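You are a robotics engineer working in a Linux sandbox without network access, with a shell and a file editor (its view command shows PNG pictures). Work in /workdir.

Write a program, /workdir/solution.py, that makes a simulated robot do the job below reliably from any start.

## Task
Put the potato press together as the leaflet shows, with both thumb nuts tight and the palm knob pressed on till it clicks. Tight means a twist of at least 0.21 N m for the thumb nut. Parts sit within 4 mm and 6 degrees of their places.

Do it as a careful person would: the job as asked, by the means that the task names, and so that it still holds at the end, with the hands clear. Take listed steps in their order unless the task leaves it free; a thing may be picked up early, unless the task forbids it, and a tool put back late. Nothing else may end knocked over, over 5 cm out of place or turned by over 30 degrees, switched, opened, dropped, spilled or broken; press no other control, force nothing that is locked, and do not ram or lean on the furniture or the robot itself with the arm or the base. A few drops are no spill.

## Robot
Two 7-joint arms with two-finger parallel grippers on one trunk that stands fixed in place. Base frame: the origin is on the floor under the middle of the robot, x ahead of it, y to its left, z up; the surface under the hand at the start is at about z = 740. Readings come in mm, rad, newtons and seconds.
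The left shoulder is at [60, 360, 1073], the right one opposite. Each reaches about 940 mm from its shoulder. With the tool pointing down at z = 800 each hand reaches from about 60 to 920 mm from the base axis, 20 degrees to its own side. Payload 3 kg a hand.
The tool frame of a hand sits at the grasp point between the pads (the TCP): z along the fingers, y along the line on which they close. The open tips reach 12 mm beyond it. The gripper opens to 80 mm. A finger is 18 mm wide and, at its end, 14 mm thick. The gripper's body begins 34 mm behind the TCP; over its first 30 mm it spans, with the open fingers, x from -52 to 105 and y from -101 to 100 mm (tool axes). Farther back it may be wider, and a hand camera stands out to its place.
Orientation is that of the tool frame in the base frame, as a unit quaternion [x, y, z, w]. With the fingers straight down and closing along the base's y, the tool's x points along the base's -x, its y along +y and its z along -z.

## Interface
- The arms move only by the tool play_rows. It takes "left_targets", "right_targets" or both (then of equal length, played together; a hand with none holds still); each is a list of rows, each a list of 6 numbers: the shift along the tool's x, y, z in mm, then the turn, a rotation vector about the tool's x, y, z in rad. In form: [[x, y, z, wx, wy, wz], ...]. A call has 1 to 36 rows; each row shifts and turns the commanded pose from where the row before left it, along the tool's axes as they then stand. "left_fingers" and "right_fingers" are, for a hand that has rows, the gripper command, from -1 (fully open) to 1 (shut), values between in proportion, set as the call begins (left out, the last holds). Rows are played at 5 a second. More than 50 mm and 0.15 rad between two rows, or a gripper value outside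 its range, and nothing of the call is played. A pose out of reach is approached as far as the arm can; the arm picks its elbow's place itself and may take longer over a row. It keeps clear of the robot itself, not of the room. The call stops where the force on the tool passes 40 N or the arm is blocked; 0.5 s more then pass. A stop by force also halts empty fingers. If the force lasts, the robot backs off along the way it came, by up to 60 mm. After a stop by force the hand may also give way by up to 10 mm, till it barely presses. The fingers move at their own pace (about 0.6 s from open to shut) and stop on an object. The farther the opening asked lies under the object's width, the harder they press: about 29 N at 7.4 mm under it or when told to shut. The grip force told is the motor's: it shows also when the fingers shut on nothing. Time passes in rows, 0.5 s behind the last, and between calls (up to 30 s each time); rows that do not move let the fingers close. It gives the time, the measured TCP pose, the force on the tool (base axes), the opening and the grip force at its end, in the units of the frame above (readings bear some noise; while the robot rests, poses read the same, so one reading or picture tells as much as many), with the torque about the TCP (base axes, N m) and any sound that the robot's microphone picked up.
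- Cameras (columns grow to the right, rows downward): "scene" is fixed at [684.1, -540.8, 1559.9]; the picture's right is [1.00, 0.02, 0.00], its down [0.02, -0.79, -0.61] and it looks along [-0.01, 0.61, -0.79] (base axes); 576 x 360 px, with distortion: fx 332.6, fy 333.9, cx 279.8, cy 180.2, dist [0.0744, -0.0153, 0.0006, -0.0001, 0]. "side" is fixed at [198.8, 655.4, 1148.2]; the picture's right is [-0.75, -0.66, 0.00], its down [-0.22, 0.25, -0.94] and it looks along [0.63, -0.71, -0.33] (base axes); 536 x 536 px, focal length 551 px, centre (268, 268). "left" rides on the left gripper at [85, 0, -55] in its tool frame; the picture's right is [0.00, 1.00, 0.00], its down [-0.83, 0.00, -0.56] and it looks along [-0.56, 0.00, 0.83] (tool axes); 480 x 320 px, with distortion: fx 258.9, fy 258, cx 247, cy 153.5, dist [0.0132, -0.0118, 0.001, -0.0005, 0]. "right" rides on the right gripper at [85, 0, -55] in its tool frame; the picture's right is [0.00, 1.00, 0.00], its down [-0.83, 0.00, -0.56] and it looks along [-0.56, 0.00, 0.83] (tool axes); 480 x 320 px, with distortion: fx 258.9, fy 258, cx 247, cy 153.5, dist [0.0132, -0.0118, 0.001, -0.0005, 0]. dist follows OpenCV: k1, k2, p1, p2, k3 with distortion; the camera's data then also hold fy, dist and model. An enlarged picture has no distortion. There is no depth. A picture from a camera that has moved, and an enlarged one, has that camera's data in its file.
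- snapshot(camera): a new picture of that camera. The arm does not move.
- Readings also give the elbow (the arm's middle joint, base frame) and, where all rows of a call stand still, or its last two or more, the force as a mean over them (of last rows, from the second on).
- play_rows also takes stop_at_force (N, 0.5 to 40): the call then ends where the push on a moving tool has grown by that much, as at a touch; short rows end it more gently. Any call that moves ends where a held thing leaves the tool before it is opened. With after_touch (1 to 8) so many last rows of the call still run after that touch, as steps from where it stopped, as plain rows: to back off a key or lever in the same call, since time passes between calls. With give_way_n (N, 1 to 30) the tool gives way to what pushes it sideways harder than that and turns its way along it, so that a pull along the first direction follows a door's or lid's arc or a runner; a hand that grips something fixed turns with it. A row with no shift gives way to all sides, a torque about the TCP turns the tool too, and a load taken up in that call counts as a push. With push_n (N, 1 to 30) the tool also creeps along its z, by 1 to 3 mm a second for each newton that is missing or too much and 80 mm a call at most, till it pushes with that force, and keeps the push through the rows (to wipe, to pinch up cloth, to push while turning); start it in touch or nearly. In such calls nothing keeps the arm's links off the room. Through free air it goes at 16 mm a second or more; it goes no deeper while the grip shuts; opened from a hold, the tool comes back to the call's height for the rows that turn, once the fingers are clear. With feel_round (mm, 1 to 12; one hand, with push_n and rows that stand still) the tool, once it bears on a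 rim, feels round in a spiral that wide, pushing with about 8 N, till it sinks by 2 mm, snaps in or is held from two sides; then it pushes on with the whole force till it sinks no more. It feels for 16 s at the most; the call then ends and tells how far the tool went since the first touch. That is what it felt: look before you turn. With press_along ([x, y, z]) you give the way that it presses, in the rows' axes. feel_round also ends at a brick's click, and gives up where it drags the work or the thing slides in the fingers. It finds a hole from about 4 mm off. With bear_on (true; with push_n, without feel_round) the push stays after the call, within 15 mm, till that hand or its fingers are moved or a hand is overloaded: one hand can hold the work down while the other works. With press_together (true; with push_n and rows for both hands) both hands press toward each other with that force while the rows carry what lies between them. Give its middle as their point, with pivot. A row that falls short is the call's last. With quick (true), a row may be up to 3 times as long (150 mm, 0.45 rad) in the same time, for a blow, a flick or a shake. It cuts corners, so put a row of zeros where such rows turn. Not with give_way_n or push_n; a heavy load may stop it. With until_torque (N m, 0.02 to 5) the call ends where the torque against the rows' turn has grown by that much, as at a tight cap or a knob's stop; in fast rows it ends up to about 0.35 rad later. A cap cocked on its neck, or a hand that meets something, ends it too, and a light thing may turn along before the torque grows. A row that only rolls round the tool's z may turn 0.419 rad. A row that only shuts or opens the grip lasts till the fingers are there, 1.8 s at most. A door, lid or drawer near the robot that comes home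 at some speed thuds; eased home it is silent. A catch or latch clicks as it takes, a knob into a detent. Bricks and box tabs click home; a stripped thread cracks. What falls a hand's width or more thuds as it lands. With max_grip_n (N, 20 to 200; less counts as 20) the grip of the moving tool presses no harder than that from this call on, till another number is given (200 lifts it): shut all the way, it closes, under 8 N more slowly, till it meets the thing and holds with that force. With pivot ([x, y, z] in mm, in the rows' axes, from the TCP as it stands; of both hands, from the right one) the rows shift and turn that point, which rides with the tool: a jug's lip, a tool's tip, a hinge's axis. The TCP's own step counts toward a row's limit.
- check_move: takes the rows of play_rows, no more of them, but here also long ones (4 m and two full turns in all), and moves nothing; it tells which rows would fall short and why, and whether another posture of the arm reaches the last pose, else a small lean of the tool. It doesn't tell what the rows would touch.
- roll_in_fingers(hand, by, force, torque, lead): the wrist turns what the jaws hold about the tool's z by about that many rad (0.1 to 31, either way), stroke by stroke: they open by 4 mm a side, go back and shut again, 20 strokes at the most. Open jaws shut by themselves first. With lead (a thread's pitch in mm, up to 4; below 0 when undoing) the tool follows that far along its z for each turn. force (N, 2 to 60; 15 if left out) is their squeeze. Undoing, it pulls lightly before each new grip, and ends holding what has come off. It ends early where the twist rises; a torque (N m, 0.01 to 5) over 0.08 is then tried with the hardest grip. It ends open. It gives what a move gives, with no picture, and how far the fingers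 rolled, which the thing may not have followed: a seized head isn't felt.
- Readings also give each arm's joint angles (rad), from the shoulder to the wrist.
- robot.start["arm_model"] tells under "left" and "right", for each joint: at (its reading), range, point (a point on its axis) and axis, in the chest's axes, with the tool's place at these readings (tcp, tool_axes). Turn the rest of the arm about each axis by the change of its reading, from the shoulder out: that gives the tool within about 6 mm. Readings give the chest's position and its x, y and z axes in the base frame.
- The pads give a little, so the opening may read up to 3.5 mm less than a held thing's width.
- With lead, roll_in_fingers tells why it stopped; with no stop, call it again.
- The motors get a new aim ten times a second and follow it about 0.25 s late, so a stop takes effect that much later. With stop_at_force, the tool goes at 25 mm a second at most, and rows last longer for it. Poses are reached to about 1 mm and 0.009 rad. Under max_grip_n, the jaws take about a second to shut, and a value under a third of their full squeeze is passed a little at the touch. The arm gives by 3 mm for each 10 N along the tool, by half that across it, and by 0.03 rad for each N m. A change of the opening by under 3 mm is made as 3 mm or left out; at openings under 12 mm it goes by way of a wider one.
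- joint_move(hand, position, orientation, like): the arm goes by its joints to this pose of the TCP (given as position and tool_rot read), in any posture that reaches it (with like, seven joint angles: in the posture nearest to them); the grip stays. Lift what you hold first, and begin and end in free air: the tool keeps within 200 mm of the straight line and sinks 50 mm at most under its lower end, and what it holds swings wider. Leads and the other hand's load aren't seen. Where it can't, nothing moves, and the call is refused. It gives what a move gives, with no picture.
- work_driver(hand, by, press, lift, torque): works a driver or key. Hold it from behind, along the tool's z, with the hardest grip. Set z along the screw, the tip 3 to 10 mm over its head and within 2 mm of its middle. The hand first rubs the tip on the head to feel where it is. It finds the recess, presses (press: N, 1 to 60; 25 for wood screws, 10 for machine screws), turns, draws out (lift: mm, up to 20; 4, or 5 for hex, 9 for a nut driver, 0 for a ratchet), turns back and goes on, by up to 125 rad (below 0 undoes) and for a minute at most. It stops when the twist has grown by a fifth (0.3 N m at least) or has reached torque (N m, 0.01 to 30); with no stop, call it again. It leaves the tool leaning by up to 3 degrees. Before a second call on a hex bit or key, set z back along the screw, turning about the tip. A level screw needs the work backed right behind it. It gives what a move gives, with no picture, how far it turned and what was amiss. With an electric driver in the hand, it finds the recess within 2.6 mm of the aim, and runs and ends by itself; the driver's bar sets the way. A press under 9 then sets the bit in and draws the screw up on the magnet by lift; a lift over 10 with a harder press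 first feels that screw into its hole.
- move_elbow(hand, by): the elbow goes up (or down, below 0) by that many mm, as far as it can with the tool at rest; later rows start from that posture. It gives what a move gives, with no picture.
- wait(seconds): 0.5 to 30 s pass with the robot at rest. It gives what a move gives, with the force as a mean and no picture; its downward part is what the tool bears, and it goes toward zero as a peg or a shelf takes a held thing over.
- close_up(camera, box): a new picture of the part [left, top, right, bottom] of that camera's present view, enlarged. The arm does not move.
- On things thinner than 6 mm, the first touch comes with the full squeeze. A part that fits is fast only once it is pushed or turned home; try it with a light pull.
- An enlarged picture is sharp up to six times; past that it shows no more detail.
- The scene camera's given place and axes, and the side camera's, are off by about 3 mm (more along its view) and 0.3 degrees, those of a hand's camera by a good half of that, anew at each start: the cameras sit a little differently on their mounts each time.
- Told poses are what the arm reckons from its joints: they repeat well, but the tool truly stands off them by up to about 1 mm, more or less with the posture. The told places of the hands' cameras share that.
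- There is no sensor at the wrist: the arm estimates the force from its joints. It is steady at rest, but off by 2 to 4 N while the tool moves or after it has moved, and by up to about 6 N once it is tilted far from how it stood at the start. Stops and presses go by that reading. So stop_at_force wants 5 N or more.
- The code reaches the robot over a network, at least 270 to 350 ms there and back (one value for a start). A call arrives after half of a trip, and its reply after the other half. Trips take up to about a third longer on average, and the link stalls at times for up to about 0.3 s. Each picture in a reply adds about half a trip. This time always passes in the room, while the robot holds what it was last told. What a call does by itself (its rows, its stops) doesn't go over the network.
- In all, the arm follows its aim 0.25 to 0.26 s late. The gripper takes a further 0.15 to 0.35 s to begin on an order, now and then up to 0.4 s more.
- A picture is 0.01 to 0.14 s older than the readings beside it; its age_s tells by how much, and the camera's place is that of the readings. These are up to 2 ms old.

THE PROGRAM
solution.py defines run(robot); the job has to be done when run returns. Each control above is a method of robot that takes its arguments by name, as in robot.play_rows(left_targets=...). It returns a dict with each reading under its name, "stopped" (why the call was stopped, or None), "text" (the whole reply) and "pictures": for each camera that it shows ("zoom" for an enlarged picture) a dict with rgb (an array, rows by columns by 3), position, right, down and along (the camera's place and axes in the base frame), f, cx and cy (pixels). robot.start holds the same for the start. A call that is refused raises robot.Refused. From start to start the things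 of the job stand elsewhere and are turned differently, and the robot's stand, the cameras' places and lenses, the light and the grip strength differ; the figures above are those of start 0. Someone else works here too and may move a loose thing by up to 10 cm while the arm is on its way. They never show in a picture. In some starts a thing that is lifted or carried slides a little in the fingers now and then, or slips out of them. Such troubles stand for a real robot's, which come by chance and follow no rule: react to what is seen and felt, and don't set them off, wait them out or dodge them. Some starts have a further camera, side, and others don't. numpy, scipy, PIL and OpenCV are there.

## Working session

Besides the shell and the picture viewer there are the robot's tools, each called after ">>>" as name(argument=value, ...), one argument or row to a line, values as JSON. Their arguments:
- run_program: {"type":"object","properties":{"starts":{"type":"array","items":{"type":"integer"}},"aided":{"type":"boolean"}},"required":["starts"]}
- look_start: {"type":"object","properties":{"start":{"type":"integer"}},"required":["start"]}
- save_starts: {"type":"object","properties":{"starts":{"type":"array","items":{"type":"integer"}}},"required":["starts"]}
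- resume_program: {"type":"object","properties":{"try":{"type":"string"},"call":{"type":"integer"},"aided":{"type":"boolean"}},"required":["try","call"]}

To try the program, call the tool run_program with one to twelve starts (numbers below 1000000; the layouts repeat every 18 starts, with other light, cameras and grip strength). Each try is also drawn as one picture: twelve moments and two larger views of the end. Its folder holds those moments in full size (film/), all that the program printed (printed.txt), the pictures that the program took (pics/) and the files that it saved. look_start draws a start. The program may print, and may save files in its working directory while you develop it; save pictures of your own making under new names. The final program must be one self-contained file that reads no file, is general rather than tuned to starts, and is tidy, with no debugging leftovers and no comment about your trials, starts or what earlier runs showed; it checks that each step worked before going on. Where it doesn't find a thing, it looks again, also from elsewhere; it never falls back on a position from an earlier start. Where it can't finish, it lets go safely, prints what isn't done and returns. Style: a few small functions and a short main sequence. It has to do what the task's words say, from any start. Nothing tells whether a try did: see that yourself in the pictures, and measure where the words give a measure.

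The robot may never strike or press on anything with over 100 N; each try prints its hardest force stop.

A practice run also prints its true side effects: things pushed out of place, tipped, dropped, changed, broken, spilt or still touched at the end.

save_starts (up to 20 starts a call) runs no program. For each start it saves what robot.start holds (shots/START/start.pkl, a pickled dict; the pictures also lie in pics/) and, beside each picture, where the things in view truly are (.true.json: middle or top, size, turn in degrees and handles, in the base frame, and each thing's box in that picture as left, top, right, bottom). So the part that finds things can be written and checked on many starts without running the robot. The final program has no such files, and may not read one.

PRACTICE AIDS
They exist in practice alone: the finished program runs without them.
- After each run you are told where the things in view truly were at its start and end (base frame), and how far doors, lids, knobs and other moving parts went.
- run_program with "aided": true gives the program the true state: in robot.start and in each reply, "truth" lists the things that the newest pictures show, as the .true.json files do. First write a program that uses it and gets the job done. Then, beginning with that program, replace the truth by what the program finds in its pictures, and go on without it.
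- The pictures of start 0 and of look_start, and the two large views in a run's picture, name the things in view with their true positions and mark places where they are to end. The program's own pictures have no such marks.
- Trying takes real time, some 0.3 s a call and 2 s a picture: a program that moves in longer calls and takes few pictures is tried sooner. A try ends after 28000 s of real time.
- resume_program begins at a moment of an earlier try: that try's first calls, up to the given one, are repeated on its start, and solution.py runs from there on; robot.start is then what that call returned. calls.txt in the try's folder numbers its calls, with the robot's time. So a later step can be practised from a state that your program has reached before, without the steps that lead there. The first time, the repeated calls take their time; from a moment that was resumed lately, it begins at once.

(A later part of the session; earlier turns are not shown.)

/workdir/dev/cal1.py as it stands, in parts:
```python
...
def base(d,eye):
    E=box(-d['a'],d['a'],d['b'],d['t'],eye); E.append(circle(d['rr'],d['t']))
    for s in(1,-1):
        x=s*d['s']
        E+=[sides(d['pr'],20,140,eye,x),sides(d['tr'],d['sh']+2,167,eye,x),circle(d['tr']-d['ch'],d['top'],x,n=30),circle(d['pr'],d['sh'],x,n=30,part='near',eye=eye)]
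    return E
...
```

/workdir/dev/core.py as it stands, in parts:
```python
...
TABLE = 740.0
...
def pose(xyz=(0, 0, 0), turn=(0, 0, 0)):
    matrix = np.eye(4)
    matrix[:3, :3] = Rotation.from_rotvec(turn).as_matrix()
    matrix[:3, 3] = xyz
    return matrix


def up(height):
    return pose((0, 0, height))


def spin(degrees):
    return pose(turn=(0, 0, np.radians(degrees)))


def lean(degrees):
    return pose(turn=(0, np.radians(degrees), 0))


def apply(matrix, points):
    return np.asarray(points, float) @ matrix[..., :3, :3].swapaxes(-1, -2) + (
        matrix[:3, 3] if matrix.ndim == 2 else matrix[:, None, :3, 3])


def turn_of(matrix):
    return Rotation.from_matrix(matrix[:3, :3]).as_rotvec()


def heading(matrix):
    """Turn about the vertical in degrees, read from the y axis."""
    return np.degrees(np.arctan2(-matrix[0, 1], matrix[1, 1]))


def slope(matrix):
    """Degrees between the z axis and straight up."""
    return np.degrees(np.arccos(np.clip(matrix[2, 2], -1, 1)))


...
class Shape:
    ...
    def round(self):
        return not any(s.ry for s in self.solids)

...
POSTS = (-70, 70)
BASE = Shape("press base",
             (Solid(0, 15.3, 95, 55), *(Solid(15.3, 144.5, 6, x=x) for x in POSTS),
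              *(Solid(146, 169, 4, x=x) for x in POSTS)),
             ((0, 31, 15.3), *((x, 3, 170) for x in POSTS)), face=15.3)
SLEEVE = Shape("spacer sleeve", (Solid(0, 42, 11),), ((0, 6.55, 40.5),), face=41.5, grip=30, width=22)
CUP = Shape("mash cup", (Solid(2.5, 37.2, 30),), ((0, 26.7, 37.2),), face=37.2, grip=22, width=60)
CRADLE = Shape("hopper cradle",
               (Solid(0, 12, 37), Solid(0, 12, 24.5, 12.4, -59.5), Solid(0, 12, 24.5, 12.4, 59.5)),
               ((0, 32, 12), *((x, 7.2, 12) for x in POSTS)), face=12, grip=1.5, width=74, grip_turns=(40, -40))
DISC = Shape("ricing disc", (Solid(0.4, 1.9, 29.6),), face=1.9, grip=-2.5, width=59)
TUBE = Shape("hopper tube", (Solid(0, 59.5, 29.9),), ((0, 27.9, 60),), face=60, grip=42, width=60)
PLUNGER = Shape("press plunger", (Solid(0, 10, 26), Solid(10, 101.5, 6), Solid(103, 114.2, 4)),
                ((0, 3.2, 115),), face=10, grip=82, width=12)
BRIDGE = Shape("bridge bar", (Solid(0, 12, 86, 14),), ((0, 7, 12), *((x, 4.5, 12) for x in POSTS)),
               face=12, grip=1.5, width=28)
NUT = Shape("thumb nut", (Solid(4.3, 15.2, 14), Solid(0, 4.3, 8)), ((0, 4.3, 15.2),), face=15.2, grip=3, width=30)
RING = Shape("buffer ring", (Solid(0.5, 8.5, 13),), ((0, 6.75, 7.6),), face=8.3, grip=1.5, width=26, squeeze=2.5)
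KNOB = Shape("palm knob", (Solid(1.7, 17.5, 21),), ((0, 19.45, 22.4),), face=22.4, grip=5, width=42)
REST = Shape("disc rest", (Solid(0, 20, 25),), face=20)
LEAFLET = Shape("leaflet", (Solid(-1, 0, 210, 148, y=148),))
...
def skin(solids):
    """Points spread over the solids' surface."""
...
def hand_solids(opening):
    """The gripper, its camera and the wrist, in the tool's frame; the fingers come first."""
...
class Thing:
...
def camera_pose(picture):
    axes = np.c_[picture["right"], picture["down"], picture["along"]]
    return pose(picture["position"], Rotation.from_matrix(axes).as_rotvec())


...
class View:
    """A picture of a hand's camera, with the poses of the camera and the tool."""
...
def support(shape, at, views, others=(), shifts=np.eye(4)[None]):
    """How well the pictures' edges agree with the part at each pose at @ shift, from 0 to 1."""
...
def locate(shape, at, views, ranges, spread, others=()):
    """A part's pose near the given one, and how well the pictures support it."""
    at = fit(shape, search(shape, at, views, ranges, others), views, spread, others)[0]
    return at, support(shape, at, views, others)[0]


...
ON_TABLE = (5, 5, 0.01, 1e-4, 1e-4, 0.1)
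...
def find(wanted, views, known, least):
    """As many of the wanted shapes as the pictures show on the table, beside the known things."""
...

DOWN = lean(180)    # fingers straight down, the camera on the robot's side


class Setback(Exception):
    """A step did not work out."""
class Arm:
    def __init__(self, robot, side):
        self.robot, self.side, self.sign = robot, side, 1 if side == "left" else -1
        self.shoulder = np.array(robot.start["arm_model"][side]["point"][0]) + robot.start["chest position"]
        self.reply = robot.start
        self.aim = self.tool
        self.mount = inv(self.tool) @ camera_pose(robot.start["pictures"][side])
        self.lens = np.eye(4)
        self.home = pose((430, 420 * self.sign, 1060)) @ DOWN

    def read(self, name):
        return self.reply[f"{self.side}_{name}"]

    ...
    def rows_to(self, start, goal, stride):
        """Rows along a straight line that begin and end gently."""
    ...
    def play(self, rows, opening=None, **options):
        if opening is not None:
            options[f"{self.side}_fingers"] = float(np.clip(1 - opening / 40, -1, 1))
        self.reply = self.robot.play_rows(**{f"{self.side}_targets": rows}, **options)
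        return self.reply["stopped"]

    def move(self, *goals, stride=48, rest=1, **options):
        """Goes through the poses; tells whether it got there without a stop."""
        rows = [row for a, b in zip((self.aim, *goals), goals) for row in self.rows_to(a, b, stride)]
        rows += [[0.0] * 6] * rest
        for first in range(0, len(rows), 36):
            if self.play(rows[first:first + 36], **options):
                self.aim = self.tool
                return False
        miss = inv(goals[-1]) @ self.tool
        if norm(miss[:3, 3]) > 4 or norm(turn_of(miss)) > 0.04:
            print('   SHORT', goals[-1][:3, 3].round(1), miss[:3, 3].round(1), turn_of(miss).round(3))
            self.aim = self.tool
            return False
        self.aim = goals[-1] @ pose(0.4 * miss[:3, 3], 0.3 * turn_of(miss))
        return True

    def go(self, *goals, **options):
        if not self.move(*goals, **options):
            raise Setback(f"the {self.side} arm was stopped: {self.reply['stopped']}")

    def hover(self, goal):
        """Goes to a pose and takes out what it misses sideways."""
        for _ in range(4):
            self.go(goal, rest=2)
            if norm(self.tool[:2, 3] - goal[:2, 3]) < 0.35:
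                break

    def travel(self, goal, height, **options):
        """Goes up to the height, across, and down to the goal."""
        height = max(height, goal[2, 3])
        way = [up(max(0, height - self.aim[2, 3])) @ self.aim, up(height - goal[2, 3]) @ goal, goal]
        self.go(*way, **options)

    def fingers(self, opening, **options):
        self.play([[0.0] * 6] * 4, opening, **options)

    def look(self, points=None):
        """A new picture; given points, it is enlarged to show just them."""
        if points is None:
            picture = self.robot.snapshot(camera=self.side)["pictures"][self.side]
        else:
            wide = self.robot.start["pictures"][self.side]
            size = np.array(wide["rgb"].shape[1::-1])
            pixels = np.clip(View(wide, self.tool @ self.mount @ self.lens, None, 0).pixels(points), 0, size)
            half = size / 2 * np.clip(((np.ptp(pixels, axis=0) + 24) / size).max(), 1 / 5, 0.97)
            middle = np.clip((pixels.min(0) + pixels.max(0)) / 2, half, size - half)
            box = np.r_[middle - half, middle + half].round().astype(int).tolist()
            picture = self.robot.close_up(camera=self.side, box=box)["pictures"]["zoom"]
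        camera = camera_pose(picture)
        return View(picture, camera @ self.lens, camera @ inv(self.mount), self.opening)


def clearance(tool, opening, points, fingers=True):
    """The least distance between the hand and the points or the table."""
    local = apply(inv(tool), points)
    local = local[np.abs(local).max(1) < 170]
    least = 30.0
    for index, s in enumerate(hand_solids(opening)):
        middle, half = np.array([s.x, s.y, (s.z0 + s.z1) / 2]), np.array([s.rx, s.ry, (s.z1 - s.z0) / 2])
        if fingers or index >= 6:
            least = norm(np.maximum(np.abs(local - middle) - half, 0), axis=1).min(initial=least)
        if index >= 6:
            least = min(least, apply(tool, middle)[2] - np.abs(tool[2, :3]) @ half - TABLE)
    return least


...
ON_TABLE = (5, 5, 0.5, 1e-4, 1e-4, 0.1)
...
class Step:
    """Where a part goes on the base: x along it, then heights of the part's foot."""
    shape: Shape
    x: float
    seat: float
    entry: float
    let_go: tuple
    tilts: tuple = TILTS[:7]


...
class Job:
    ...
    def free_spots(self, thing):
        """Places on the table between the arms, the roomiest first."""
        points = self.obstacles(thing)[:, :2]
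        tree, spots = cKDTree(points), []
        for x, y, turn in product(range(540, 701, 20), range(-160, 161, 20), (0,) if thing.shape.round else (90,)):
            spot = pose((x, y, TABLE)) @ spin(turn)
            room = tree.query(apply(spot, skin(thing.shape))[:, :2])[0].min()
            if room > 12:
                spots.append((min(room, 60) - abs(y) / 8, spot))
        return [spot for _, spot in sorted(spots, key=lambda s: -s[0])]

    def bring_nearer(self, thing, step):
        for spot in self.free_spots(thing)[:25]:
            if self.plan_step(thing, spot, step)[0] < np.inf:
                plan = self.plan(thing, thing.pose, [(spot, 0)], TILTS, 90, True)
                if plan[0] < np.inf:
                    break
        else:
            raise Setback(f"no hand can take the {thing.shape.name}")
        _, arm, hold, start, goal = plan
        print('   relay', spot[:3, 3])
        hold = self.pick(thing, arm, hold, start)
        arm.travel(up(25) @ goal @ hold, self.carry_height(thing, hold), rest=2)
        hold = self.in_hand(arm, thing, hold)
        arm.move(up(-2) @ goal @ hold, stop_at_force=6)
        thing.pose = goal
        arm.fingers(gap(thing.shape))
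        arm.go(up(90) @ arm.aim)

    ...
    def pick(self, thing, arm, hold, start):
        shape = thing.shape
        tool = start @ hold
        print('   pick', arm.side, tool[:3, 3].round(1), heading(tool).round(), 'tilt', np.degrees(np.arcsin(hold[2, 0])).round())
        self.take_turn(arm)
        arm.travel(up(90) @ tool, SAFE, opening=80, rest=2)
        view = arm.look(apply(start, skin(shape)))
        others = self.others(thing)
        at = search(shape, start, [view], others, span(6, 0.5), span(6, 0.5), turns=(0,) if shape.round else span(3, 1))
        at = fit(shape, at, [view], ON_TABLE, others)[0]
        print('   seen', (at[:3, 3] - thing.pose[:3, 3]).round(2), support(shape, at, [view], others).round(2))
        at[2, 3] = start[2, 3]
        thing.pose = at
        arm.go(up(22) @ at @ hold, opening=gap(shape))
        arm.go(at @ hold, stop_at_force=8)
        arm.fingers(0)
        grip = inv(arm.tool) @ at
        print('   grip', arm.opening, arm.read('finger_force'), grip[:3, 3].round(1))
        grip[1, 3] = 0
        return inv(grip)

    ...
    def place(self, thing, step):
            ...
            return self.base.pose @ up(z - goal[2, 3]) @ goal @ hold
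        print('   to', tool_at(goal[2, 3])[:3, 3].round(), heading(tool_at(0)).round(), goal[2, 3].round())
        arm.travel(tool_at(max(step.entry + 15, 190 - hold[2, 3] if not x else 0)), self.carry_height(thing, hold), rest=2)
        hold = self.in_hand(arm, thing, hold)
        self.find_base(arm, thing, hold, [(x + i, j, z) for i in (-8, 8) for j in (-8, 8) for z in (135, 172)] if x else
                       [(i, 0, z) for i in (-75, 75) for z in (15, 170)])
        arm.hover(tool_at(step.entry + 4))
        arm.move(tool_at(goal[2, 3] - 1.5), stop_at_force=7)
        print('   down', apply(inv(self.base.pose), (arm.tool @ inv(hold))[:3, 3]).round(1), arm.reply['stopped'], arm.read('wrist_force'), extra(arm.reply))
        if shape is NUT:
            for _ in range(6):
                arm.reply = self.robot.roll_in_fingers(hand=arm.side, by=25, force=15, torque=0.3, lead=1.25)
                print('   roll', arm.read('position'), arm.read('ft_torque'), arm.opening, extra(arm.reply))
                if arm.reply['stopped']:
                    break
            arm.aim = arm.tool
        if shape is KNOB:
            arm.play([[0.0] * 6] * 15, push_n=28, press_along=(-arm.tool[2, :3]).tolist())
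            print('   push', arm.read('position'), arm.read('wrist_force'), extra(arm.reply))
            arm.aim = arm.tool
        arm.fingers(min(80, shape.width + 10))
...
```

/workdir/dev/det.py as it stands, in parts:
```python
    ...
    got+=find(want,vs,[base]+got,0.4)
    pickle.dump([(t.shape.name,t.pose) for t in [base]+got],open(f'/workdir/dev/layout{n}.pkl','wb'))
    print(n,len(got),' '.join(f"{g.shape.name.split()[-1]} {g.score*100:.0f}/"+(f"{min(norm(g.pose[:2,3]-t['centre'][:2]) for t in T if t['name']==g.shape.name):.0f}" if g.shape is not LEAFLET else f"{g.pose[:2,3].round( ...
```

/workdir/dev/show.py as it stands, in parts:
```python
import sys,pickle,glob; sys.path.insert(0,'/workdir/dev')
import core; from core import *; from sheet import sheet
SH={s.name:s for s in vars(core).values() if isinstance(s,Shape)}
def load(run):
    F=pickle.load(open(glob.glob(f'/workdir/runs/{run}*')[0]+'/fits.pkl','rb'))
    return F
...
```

```bash
cd /workdir; python3 - <<'EOF'
s=open('dev/p3_arm.py').read()
s=s.replace('''        self.lens = np.eye(4)
''','''        self.lens, self.calibrated = np.eye(4), False
''')
s=s.replace('''        self.mount = inv(self.tool) @ camera_pose(robot.start["pictures"][side])
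''','''        self.wide = robot.start["pictures"][side]
        self.mount = inv(self.tool) @ camera_pose(self.wide)
''')
s=s.replace('''            wide = self.robot.start["pictures"][self.side]
            size = np.array(wide["rgb"].shape[1::-1])
            pixels = np.clip(View(wide,''','''            size = np.array(self.wide["rgb"].shape[1::-1])
            pixels = np.clip(View(self.wide,''')
s=s.replace("turn_of(miss).round(3))\n","turn_of(miss).round(3))  # dbg\n")
s=s.replace('''    def fingers(self''','''    def overlook(self, target, turn=0, height=235):
        """A pose within reach from which the camera looks down on the target."""
        out = target[:2] - self.shoulder[:2]
        facing = pose((*target[:2], TABLE), (0, 0, np.arctan2(out[1], out[0])))
        poses = [facing @ pose((-back, 0, height)) @ spin(turn) @ DOWN for back in range(60, 300, 10)]
        return next((tool for tool in poses if self.strain(tool) < np.inf), poses[-1])

    def look_from(self, tool, points=None):
        self.travel(tool, SAFE, rest=3, opening=80)
        return self.look(points)

    def press(self, force, **options):
        """Pushes straight down with this force."""
        self.play([[0.0] * 6] * 15, push_n=force, press_along=(-self.tool[2, :3]).tolist(), **options)
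        self.aim = self.tool

    def fingers(self''')
s=s.replace('''DOWN = lean(180)    # fingers straight down, the camera on the robot's side
''','''DOWN = lean(180)    # fingers straight down, the camera on the robot's side
SAFE = TABLE + 225  # the empty hand travels this high
''')
a=s.index("def clearance(")
s=s[:a]+'''def clearance(tool, opening, points):
    """The least distance between the hand and the points, or between its body and the table."""
    local = apply(inv(tool), points)
    local = local[np.abs(local).max(1) < 170]
    least = 30.0
    for index, s in enumerate(hand_solids(opening)):
        middle, half = np.array([s.x, s.y, (s.z0 + s.z1) / 2]), np.array([s.rx, s.ry, (s.z1 - s.z0) / 2])
        least = norm(np.maximum(np.abs(local - middle) - half, 0), axis=1).min(initial=least)
        if index >= 6:
            least = min(least, apply(tool, middle)[2] - np.abs(tool[2, :3]) @ half - TABLE)
    return least
'''
open('dev/p3_arm.py','w').write(s)
EOF
cat > dev/p4_job.py <<'EOF'


# ---------------------------------------------------------------- planning

TILTS = (0, 10, -10, 20, -20, 30, -30, 42, -42)


@dataclass(frozen=True)
class Step:
    """Where a part goes on the base: x along it, then heights of the part's foot."""
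    shape: Shape
    x: float
    seat: float
    entry: float        # where it begins to go on
    let_go: float
    push: float = 8     # N
    tilts: tuple = TILTS[:7]


STEPS = (*(Step(SLEEVE, x, 16, 170, 103, tilts=TILTS) for x in POSTS),
         Step(CUP, 0, 10, 16, 10),
         Step(CRADLE, 0, 58, 170, 58),
         Step(DISC, 0, 61, 74, 73),
         Step(TUBE, 0, 63, 70, 63),
         Step(PLUNGER, 0, 63, 123, 63, push=35),
         Step(BRIDGE, 0, 146, 178, 146),
         *(Step(NUT, x, 158, 170, 166, tilts=(0,)) for x in POSTS),
         Step(RING, 0, 158, 178, 167),
         Step(KNOB, 0, 166, 178, 172, tilts=TILTS[:5]))


@dataclass
class Plan:
    """How a hand takes a part from one pose to another; hold is the tool's pose in the part's frame."""
    cost: float
    arm: Arm = None
    hold: np.ndarray = None
    start: np.ndarray = None
    goal: np.ndarray = None


def holds(shape, tilts):
    """Ways to hold a part, each with a cost for its tilt."""
    for tilt, turn in product(tilts, shape.grip_turns):
        height = shape.grip + 8.5 + (0 if shape is DISC else min(abs(tilt) / 7, 3))
        yield up(height) @ spin(turn) @ lean(180 + tilt) @ up(-3.5), abs(tilt) / 8


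def gap(shape):
    return min(80, shape.width + 14)


def viewpoint(tool):
    """From where the hand looks at what it is about to take."""
    return up(90 + 90 * tool[2, 2]) @ tool @ up(-90)


def carry_height(hold):
    return TABLE + 200 + hold[2, 3]


def best_spin(arm, shape, at, hold, points, taking):
    """The easiest way to take a part from this pose or bring it there: its cost and the part's pose."""
    points = points[norm(points[:, :2] - at[:2, 3], axis=1) < 260]
    best = (np.inf, None)
    for turn in shape.spins:
        tool = at @ turn @ hold
        stops = [tool, viewpoint(tool)] if taking else [up(4) @ tool]
        strain = max(arm.strain(p) for p in (*stops, up(carry_height(hold) - tool[2, 3]) @ tool))
        if strain < best[0]:
            room = min(clearance(p, gap(shape), points) for p in stops)
            if room > 2.5 and strain + 40 / room < best[0]:
                best = strain + 40 / room, at @ turn
    return best


def make_plan(arms, shape, start, goal, tilts, points):
    plans = [Plan(np.inf)]
    for arm, (hold, cost) in product(arms, holds(shape, tilts)):
        there, first = best_spin(arm, shape, start, hold, points, True)
        if there < np.inf:
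            here, last = best_spin(arm, shape, goal, hold, points, False)
            plans.append(Plan(cost + there + here, arm, hold, first, last))
    return min(plans, key=lambda plan: plan.cost)


def free_spots(shape, points):
    """Places on the table between the arms, the roomiest first."""
    tree, spots = cKDTree(points[:, :2]), []
    for x, y in product(range(540, 701, 20), range(-200, 241, 20)):
        spot = pose((x, y, TABLE)) @ spin(90)
        room = tree.query(apply(spot, skin(shape.solids))[:, :2])[0].min()
        if room > 12:
            spots.append((min(room, 60) - abs(y) / 8, spot))
    return [spot for _, spot in sorted(spots, key=lambda s: -s[0])]


# ---------------------------------------------------------------- the job

class Job:
    def __init__(self, robot):
        self.robot = robot
        self.arms = [Arm(robot, "right"), Arm(robot, "left")]
        self.base = None
        self.fitted = []
        self.loose = []     # all that lies on the table beside the base

    def others(self, thing=None):
        return [t for t in (self.base, *self.fitted, *self.loose) if t is not thing]

    def obstacles(self, thing):
        """Points on the other things, and in the room beneath them."""
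        points = np.concatenate([t.points for t in self.others(thing) if not (thing.shape, t.shape) == (DISC, REST)])
        above = points[points[:, 2] > TABLE + 45] - (0, 0, TABLE)
        return np.concatenate([points, *(above * (1, 1, share) + (0, 0, TABLE) for share in (0.25, 0.5, 0.75))])

    def take_turn(self, arm):
        """Sends the other arm out of the way."""
        for other in self.arms:
            if other is not arm and norm(other.aim[:3, 3] - other.home[:3, 3]) > 20:
                other.travel(other.home, SAFE)

    def set_base(self, at):
        self.base.pose = at
        for thing in self.fitted:
            thing.pose = at @ thing.seat

    def find_base(self, views):
        if self.base and support(BASE, self.base.pose, views, self.fitted)[0] > 0.35:
            return
        found = find([BASE], views, [], 0.35)
        if not found:
            raise Setback("the base is not to be seen")
        self.base = self.base or found[0]
        self.set_base(min((found[0].pose @ turn for turn in BASE.spins), key=lambda at: norm(at - self.base.pose)))

    def calibrate(self, arm, views):
        """Finds how the hand's camera sits on its mount, from pictures of the base."""
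        views += [arm.look_from(arm.overlook(self.base.pose[:3, 3], turn)) for turn in (-80, 0, 80)]
        at = locate(BASE, self.base.pose, views[-3:], (5, 5, 0, 0, 0.02), ON_TABLE)[0]
        at, lens = fit(BASE, at, views, ON_TABLE, lens=True, reaches=(8, 6, 4, 3, 2, 2, 1.5))
        print('lens', arm.side, lens[:3, 3].round(2), (turn_of(lens) * 1e3).round(1), at[:3, 3].round(2), heading(at).round(2), support(BASE, at, views).round(2))  # dbg
        arm.lens, arm.calibrated = arm.lens @ lens, True
        self.set_base(at)

    def survey(self, turn):
        """Looks the table over with both hands and notes where the things are."""
        views = []
        for arm in self.arms:
            self.take_turn(arm)
            own = [arm.look_from(pose((x, y * arm.sign, TABLE + 270)) @ spin(turn) @ DOWN)
                   for x, y in ((540, 360), (720, 360), (720, 120), (540, 120))]
            if not arm.calibrated:
                self.find_base(own)
                self.calibrate(arm, own)
            views += own
        self.find_base(views)
        self.loose = []
        for late, least in (((DISC, RING, PLUNGER), 0.6), ((), 0.4)):
            wanted = [LEAFLET] + [step.shape for step in STEPS]
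            for thing in self.fitted + self.loose:
                wanted.remove(thing.shape)
            self.loose += find([shape for shape in wanted if shape not in late], views, self.others(), least)
        print('survey', ' '.join(f"{t.shape.name.split()[-1]} {t.pose[:2, 3].round()} {t.score:.2f}" for t in self.loose))  # dbg
        _keep('survey', views)  # dbg
        self.loose += [Thing(REST, up(-REST.face) @ t.pose) for t in self.loose
                       if t.shape is DISC and t.pose[2, 3] > TABLE + 10]

    def plan(self, thing, start, step):
        goal = self.base.pose @ pose((step.x, 0, step.let_go))
        return make_plan(self.arms, thing.shape, start, goal, step.tilts, self.obstacles(thing))

    def bring_nearer(self, thing, step):
        """Moves a part to where a hand can take it on to its place."""
        points = self.obstacles(thing)
        for spot in free_spots(thing.shape, points)[:25]:
            if self.plan(thing, spot, step).arm:
                plan = make_plan(self.arms, thing.shape, thing.pose, spot, TILTS, points)
                if plan.arm:
                    print('   relay', spot[:3, 3])  # dbg
                    self.pick(thing, plan)
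                    return self.put_down(thing, plan)
        raise Setback(f"no hand can take the {thing.shape.name}")

    def pick(self, thing, plan):
        arm, shape, others = plan.arm, thing.shape, self.others(thing)
        print('   pick', arm.side, (plan.start @ plan.hold)[:3, 3].round(1), heading(plan.start @ plan.hold).round(), 'tilt', np.degrees(np.arcsin(plan.hold[2, 0])).round(), 'cost', round(plan.cost, 1))  # dbg
        self.take_turn(arm)
        view = arm.look_from(viewpoint(plan.start @ plan.hold), np.r_[thing.points - 6, thing.points + 6])
        at, score = locate(shape, plan.start, [view], (9, 9, 0, 0, 0.05), ON_TABLE, others)
        print('   seen', (at[:3, 3] - thing.pose[:3, 3]).round(2), score.round(2))  # dbg
        if score < 0.3:
            raise Setback(f"the {shape.name} is not where it was")
        thing.pose = at
        arm.go(up(90) @ at @ plan.hold, up(22) @ at @ plan.hold, opening=gap(shape))
        arm.move(at @ plan.hold, stop_at_force=8)
        if arm.tool[2, 3] > (at @ plan.hold)[2, 3] + 4:
            raise Setback(f"the fingers met something over the {shape.name}")
        arm.fingers(max(0, shape.width - shape.squeeze))
        grip = inv(arm.tool) @ at
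        print('   grip', arm.opening, arm.read('finger_force'), grip[:3, 3].round(1))  # dbg
        grip[1, 3] = 0
        before = plan.hold = inv(grip)
        self.look_at_load(thing, plan)
        if norm(plan.hold[:3, 3] - before[:3, 3]) > 5:
            raise Setback(f"the {shape.name} is badly gripped")

    def look_at_load(self, thing, plan):
        """Checks that the part is in the hand, and measures how it sits there."""
        arm, shape = plan.arm, thing.shape
        if abs(arm.opening - shape.width + 1.5) > 3.5:
            raise Setback(f"the {shape.name} is not in the hand")
        thing.pose = arm.tool @ inv(plan.hold)
        view = arm.look(np.r_[thing.points - 3, thing.points + 3])
        expected = view.tool @ inv(plan.hold)
        across = np.abs(plan.hold[:3, 1])
        spread = (*(2 - across), 0.02, 0.02, 1e-4 if shape.round else 0.03)
        thing.pose, score = locate(shape, expected, [view], (*(5 - 3.5 * across), 0.08, 0), spread)
        moved = inv(expected) @ thing.pose  # dbg
        print('   held', moved[:3, 3].round(2), np.degrees(turn_of(moved)).round(1), score.round(2), arm.opening, _true(self, thing))  # dbg
        if score < 0.25:
            raise Setback(f"the {shape.name} has shifted in the hand")
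        plan.hold = inv(thing.pose) @ view.tool

    def put_down(self, thing, plan):
        arm = plan.arm
        arm.travel(up(25) @ plan.goal @ plan.hold, carry_height(plan.hold), rest=2)
        self.look_at_load(thing, plan)
        arm.move(up(-2) @ plan.goal @ plan.hold, stop_at_force=6)
        arm.fingers(gap(thing.shape))
        thing.pose = plan.goal

    def look_at_base(self, arm, step):
        """Measures the base anew with the camera that measured the load."""
        spots = [(step.x + i, j, z) for i in (-9, 9) for j in (-9, 9) for z in (135, 180)]
        if step.x == 0 and step.entry < 178:
            spots = [(i, j, z) for i in (-75, 75) for j in (-30, 30) for z in (15, 170)]
        views = [arm.look(), arm.look(apply(self.base.pose, spots))]
        at, score = locate(BASE, self.base.pose, views, (2, 2, 0, 0, 0), (1.5, 1.5, 0.5, 0.002, 0.002, 0.01),
                           self.others(self.base))
        print('   base', at[:3, 3].round(2), heading(at).round(2), slope(at).round(2), score.round(2))  # dbg
        if score < 0.25:
            raise Setback("the base is not where it was")
        self.set_base(at)

    def insert(self, thing, plan, step):
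        """Lines the held part up over its place and lowers it."""
        arm, place = plan.arm, inv(self.base.pose) @ plan.goal

        def tool_at(height):
            return self.base.pose @ up(height - step.let_go) @ place @ plan.hold

        aside = pose((0, 0 if thing.shape.round else 35, 0))
        for attempt in range(3):
            height = max(step.entry + 25, 190 - plan.hold[2, 3])
            arm.travel(tool_at(height) @ aside, carry_height(plan.hold), rest=2)
            self.look_at_load(thing, plan)
            self.look_at_base(arm, step)
            arm.go(tool_at(height))
            arm.hover(tool_at(step.entry + 4))
            arm.move(tool_at(step.let_go - 1.5), stop_at_force=step.push)
            print('   down', apply(inv(self.base.pose), (arm.tool @ inv(plan.hold))[:3, 3]).round(1), arm.read('wrist_force'), _extra(arm.reply))  # dbg
            if step.push > 10:
                arm.press(30)
                print('   press', apply(inv(self.base.pose), (arm.tool @ inv(plan.hold))[:3, 3]).round(1), arm.read('wrist_force'), _extra(arm.reply))  # dbg
            elif attempt and arm.tool[2, 3] > tool_at(step.let_go + 3)[2, 3]:
                arm.press(20, feel_round=4)
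                print('   feel', apply(inv(self.base.pose), (arm.tool @ inv(plan.hold))[:3, 3]).round(1), arm.read('wrist_force'), _extra(arm.reply))  # dbg
            if arm.tool[2, 3] < tool_at(step.let_go + 3)[2, 3]:
                return
        raise Setback(f"the {thing.shape.name} does not go on")

    def tighten(self, arm):
        for _ in range(6):
            arm.reply = self.robot.roll_in_fingers(hand=arm.side, by=25, force=15, torque=0.35, lead=1.25)
            print('   roll', arm.read('position'), arm.read('ft_torque'), arm.opening, _extra(arm.reply))  # dbg
            arm.aim = arm.tool
            if arm.reply["stopped"]:
                return
        raise Setback("the thumb nut does not get tight")

    def click_on(self, arm):
        arm.press(30)
        print('   click', arm.read('position'), arm.read('wrist_force'), _extra(arm.reply))  # dbg

    def seated(self, arm, thing, step):
        """Whether the pictures show the part in its place."""
        others = self.others(thing)
        thing.pose = self.base.pose @ pose((step.x, 0, step.seat))
        views = []
        for turn in (0, 50, -50):
            views.append(arm.look_from(arm.overlook(thing.pose[:3, 3], turn), np.r_[thing.points - 8, thing.points + 8]))
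            at, score = locate(thing.shape, thing.pose, views, (1.5, 1.5, 8, 0, 0), (1, 1, 3, 0.03, 0.03, 0.01), others)
            off = inv(thing.pose) @ at
            print('   check', off[:3, 3].round(1), slope(off).round(1), score.round(2), _true(self, thing))  # dbg
            if score > 0.3 and norm(off[:3, 3]) < 3 and slope(off) < 4:
                return True
        return False

    def fit_part(self, step):
        things = [t for t in self.loose if t.shape is step.shape]
        if not things:
            raise Setback(f"the {step.shape.name} is not to be seen")
        plan, thing = min(((self.plan(t, t.pose, step), t) for t in things), key=lambda option: option[0].cost)
        if not plan.arm:
            self.bring_nearer(thing, step)
            plan = self.plan(thing, thing.pose, step)
        arm = plan.arm
        self.pick(thing, plan)
        self.insert(thing, plan, step)
        if step.shape is NUT:
            self.tighten(arm)
        if step.shape is KNOB:
            self.click_on(arm)
        arm.fingers(min(80, step.shape.width + 10))
        print('   let go', _extra(arm.reply))  # dbg
        arm.go(up(max(30, SAFE - arm.aim[2, 3])) @ arm.aim)
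        if not self.seated(arm, thing, step):
            raise Setback(f"the {step.shape.name} is not in its place")
        thing.seat = pose((step.x, 0, step.seat))
        self.loose.remove(thing)
        self.fitted.append(thing)

    def let_go(self):
        for arm in self.arms:
            arm.fingers(80)
            arm.move(up(max(1, SAFE - arm.aim[2, 3])) @ arm.aim)

    def do(self, step):
        for turn in (0, 35, -35):
            try:
                if turn or not self.base:
                    self.let_go()
                    self.survey(turn)
                return self.fit_part(step)
            except Setback as trouble:
                print(trouble)
                _trouble(self)  # dbg
        raise Setback(step.shape.name)


def run(robot):
    job = Job(robot)
    _resume(job)  # dbg
    try:
        for step in STEPS[len(job.fitted):]:
            _mark(job, step)  # dbg
            job.do(step)
        print("The potato press is put together.")
    except (Setback, robot.Refused):
        print("Not fitted:", ", ".join(step.shape.name for step in STEPS[len(job.fitted):]))
    job.let_go()
    job.take_turn(None)
EOF
cat > dev/debug_tail.py <<'EOF'


# ---- development only
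import pickle as _pickle, traceback as _tb, base64 as _b64
_LOG, _KEPT, _STATES, _NOW = [], [], [], {'time': 0, 'truth': None, 'calls': 0}
_fit0, _run0 = fit, run
_SH = {s.name: s for s in list(globals().values()) if isinstance(s, Shape)}
def _pack(views): return [(v.picture, v.camera, v.tool, v.opening) for v in views]
def fit(shape, at, views, spread, others=(), **kw):
    out = _fit0(shape, at, views, spread, others, **kw)
    if len(views) < 4:
        _LOG.append(dict(shape=shape.name, start=at, at=out[0], spread=spread, others=[(t.shape.name, t.pose) for t in others], views=_pack(views), time=_NOW['time']))
    return out
def _keep(tag, views): _KEPT.append((tag, _NOW['time'], _pack(views), _NOW['truth']))
def _extra(reply):
    return {k: (v[:70] if isinstance(v, str) else v) for k, v in reply.items() if v and k not in ('text', 'truth', 'pictures') and not k.startswith(('chest', 'left_', 'right_', 'left j', 'right j', 'stopped in'))}
def _true(job, thing):
    ts = [t for t in _NOW['truth'] or () if t['name'] == thing.shape.name]
    if not ts: return f"#{len(_LOG) - 1}"
    mid = thing.points.mean(0)
    t = min(ts, key=lambda t: norm(mid - t['centre']))
    return f"#{len(_LOG) - 1} true {(np.array(t['centre'][:2]) - thing.pose[:2, 3]).round().tolist()} z {t['foot_top_z'][0] - thing.pose[2, 3]:.0f} tilt {t['tilt']}"
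def _trouble(job):
    print('   !! at', _NOW, ) if 0 else print('   !! at', _NOW['time'], 'call', _NOW['calls'], [(a.side, a.tool[:3, 3].round().tolist(), a.opening, _extra(a.reply)) for a in job.arms])
    job.robot.wait(seconds=1)
    job.robot.snapshot(camera='scene')
    print('   !! truth', [(t['name'].split()[-1], t['centre'], t['tilt']) for t in _NOW['truth'] or () if 'rack' not in t['name']])
def _mark(job, step):
    print(step.shape.name, step.x, 'time', _NOW['time'], 'call', _NOW['calls'])
    if job.base:
        _STATES.append(dict(calls=_NOW['calls'], base=job.base.pose, fitted=[(t.shape.name, t.pose, t.seat) for t in job.fitted], loose=[(t.shape.name, t.pose) for t in job.loose],
                            arms=[(a.lens, a.aim, a.mount, {**a.wide, 'rgb': a.wide['rgb'].shape}) for a in job.arms]))
def _resume(job):
    if globals().get('_STATE'):
        s = _pickle.loads(_b64.b64decode(_STATE))
        _NOW['calls'] = s['calls']
        job.base = Thing(BASE, s['base'])
        job.fitted = [Thing(_SH[n], p, q) for n, p, q in s['fitted']]
        job.loose = [Thing(_SH[n], p) for n, p in s['loose']]
        for a, (lens, aim, mount, wide) in zip(job.arms, s['arms']):
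            a.lens, a.aim, a.mount, a.wide, a.calibrated = lens, aim, mount, {**wide, 'rgb': np.zeros(wide['rgb'], np.uint8)}, True
class _Spy:
    def __init__(self, robot): self._r = robot
    def __getattr__(self, name):
        f = getattr(self._r, name)
        if name in ('start', 'Refused'): return f
        def call(**kw):
            r = f(**kw)
            _NOW['calls'] += 1
            _NOW['time'] = r.get('time', _NOW['time'])
            if r.get('pictures') and 'truth' in r: _NOW['truth'] = r['truth']
            if r.get('heard'): print('   HEARD', r['heard'], 'time', _NOW['time'], 'call', _NOW['calls'])
            return r
        return call
def run(robot):
    try:
        _run0(_Spy(robot))
    except Exception:
        _tb.print_exc()
    _pickle.dump(_LOG, open('fits.pkl', 'wb')); _pickle.dump(_KEPT, open('kept.pkl', 'wb')); _pickle.dump(_STATES, open('states.pkl', 'wb'))
    print(' ' * 3000)
EOF
cat > dev/build.sh <<'EOF'
#!/bin/sh
# build.sh [final | resume RUNDIR STEPINDEX]
cd /workdir
cat dev/p[0-9]_*.py | grep -v '# dbg$' > dev/core.py
if [ "$1" = final ]; then cp dev/core.py solution.py; else cat dev/p[0-9]_*.py dev/debug_tail.py > solution.py; fi
if [ "$1" = resume ]; then python3 - "$2" "$3" <<'PY'
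import sys,pickle,base64
S=pickle.load(open(f'/workdir/runs/{sys.argv[1]}/states.pkl','rb'))
s=next(s for s in S if len(s['fitted'])==int(sys.argv[2]))
open('/workdir/solution.py','a').write(f"\n_STATE = {base64.b64encode(pickle.dumps(s))!r}\n")
print('resume at call',s['calls'])
PY
fi
python3 -c "import ast;ast.parse(open('solution.py').read())"
EOF
dev/build.sh
cat > dev/plans.py <<'EOF'
import sys,time; sys.path.insert(0,'/workdir/dev')
from show import *
class Fake:
    def __init__(s,n): s.start=pickle.load(open(f'/workdir/shots/{n}/start.pkl','rb'))
for n in map(int,sys.argv[1:]):
    t0=time.time()
    job=Job(Fake(n)); L=[Thing(SH[a],p) for a,p in pickle.load(open(f'/workdir/dev/layout{n}.pkl','rb'))]
    job.base,job.loose=L[0],L[1:]
    job.loose+=[Thing(REST,up(-20)@t.pose) for t in L if t.shape is DISC]
    s=''
    leaf=next(t for t in L if t.shape is LEAFLET).points
    def desc(plan,thing):
        a,b=plan.start@plan.hold,plan.goal@plan.hold; h=carry_height(plan.hold); p=up(h-a[2,3])@a; room=30
        for row in plan.arm.rows_to(p,up(h-b[2,3])@b,20):
            p=p@pose(row[:3],row[3:]); room=min(room,clearance(p,80,leaf),cKDTree(leaf).query(apply(p@inv(plan.hold),skin(thing.shape.solids)))[0].min())
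        return f"{plan.arm.side[0]}{np.degrees(np.arcsin(plan.hold[2,0])):.0f}/{plan.cost:.0f}"+(f"!{room:.0f}" if room<25 else '')
    for step in STEPS:
        plan,thing=min(((job.plan(t,t.pose,step),t) for t in job.loose if t.shape is step.shape),key=lambda o:o[0].cost)
        s+=' '+step.shape.name.split()[-1][:3]+':'
        if not plan.arm:
            job.pick=lambda *a:None
            def put(thing,plan):
                global s
                s+=f"RELAY({desc(plan,thing)})"; thing.pose=plan.goal
            job.put_down=put
            try: job.bring_nearer(thing,step); plan=job.plan(thing,thing.pose,step)
            except Setback: s+='FAIL'
        if plan.arm: s+=desc(plan,thing)
        thing.seat=pose((step.x,0,step.seat)); job.loose.remove(thing); job.fitted.append(thing); job.set_base(job.base.pose)
    print(n,s,f'{time.time()-t0:.0f}s')
EOF
export OMP_NUM_THREADS=1; (python3 dev/plans.py 0 1 2 3 4 5 6 7 8 > /tmp/a.txt & python3 dev/plans.py 9 10 11 12 13 14 15 16 17 > /tmp/b.txt; wait); cat /tmp/a.txt /tmp/b.txt
```

```text
0  sle:l-20/10 sle:l-10/7 cup:RELAY(l-30/13)r-0/7 cra:r-0/9 dis:l-0/13 tub:l-10/7 plu:l-10/6 bar:r-10/7 nut:r-0/4 nut:l-0/5 rin:r-10/7 kno:r-10/5 13s
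1  sle:l-20/8 sle:l-10/7 cup:RELAY(l-0/3)r-0/9 cra:l-0/11 dis:l-0/14 tub:l-10/7 plu:r-10/4 bar:r-10/7 nut:r-0/4 nut:RELAY(r-10/5)l-0/5 rin:r-10/6 kno:r-10/5 19s
2  sle:r-0/5 sle:l-10/7 cup:RELAY(l-0/3)r-0/7 cra:r-0/9 dis:l-10/19 tub:l-20/11 plu:l-20/7 bar:r-0/6 nut:r-0/4 nut:RELAY(r-0/3)l-0/8 rin:r-0/5 kno:r-0/4 16s
3  sle:l-30/9 sle:l-42/19 cup:RELAY(l-0/4)r-0/8 cra:r-0/10 dis:l-10/17 tub:r-10/6 plu:r-10/5 bar:r-0/8 nut:r-0/4 nut:RELAY(r-0/3)l-0/6 rin:r-10/5 kno:r-10/5 17s
4  sle:l-10/7 sle:l-0/5 cup:l-0/6 cra:l-0/5 dis:l-0/11 tub:l-0/3 plu:l-0/3 bar:l30/16 nut:RELAY(r-0/3)l-0/5 nut:r-0/4 rin:r-0/5 kno:l-0/3 17s
5  sle:l-30/10 sle:l-42/21 cup:r-0/10 cra:r-0/8 dis:l-10/19 tub:l-10/8 plu:l-20/6 bar:r-0/8 nut:r-0/4 nut:RELAY(r-0/3)l-0/7 rin:r-10/7 kno:r-10/5 11s
6  sle:r-20/9 sle:l-10/6 cup:RELAY(l-0/3)r-0/9 cra:r-0/8 dis:l-0/14 tub:l-10/7 plu:r-10/5 bar:r-0/8 nut:r-0/5 nut:RELAY(r-0/3)l-0/5 rin:r-10/5 kno:r-10/5 16s
7  sle:l-10/6 sle:l-0/5 cup:l-0/6 cra:l-0/7 dis:l-0/11 tub:l-10/6 plu:l-10/4 bar:l-0/6 nut:r-0/7 nut:RELAY(r-0/3)l-0/4 rin:r-20/7 kno:l-10/5 13s
8  sle:r-20/8 sle:l-10/6 cup:RELAY(l-0/3)r-0/8 cra:r-0/8 dis:r-10/17 tub:l-20/9 plu:l-20/6 bar:r-10/7 nut:r-0/4 nut:RELAY(r-0/3)l-0/6 rin:r-10/5 kno:l-10/6 16s
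9  sle:r-0/6 sle:l-10/10 cup:l-0/6 cra:r-0/5 dis:l-0/12 tub:l-0/5 plu:l-10/4 bar:r-0/6 nut:r-0/4 nut:r-0/6 rin:r-0/6 kno:r-0/3 12s
10  sle:r-0/6 sle:l-10/7 cup:l-0/9 cra:r-0/7 dis:l-0/15 tub:l-10/7 plu:r-10/5 bar:r-10/8 nut:r-0/4 nut:FAIL rin:r-10/5 kno:r-10/5 26s
11  sle:r-0/6 sle:l-0/5 cup:l-0/7 cra:r-0/10 dis:l-0/11 tub:l-0/5 plu:l-10/4 bar:l-0/7 nut:r-0/5 nut:RELAY(r-0/3)l-0/4 rin:r-10/6 kno:r-10/5 16s
12  sle:r-0/5 sle:l-10/6 cup:RELAY(l-0/3)r-0/8 cra:r-0/7 dis:l-10/17 tub:RELAY(l-30/10)r-10/6 plu:l-20/6 bar:r-0/8 nut:r-0/4 nut:RELAY(r-0/4)l-0/6 rin:r-10/6 kno:r-10/5 20s
13  sle:l-20/9 sle:l-10/7 cup:RELAY(l-0/4)r-0/8 cra:r-0/8 dis:l-10/17 tub:l-10/7 plu:r-10/5 bar:r-10/8 nut:r-0/5 nut:RELAY(r-0/3)l-0/6 rin:r-10/5 kno:r-10/5 18s
14  sle:r-0/6 sle:l-0/7 cup:RELAY(l-20/6)r-0/9 cra:r-0/9 dis:l-0/15 tub:l-10/7 plu:l-20/6 bar:r-0/8 nut:r-0/5 nut:RELAY(r-0/3)l-0/5 rin:r-10/5 kno:r-10/5 18s
15  sle:r-0/5 sle:l-0/5 cup:l-0/8 cra:l-0/20 dis:l-0/13 tub:l-10/5 plu:r-10/4 bar:r-10/7 nut:r-0/4 nut:RELAY(r-0/3)l-0/4 rin:l-10/5 kno:r-10/5 17s
16  sle:r-0/7 sle:l-0/6 cup:l-0/8 cra:l-0/8 dis:l-0/13 tub:l-10/5 plu:l-10/5 bar:r-0/7 nut:r-0/4 nut:l-0/7 rin:r-10/5 kno:r-10/5 16s
17  sle:l-20/8 sle:l-0/6 cup:l-0/9 cra:l-0/11 dis:l-0/14 tub:l-10/6 plu:l-10/5 bar:r-10/7 nut:r-0/4 nut:RELAY(r-10/6)l-0/5 rin:r-10/5 kno:r-10/5 14s
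```

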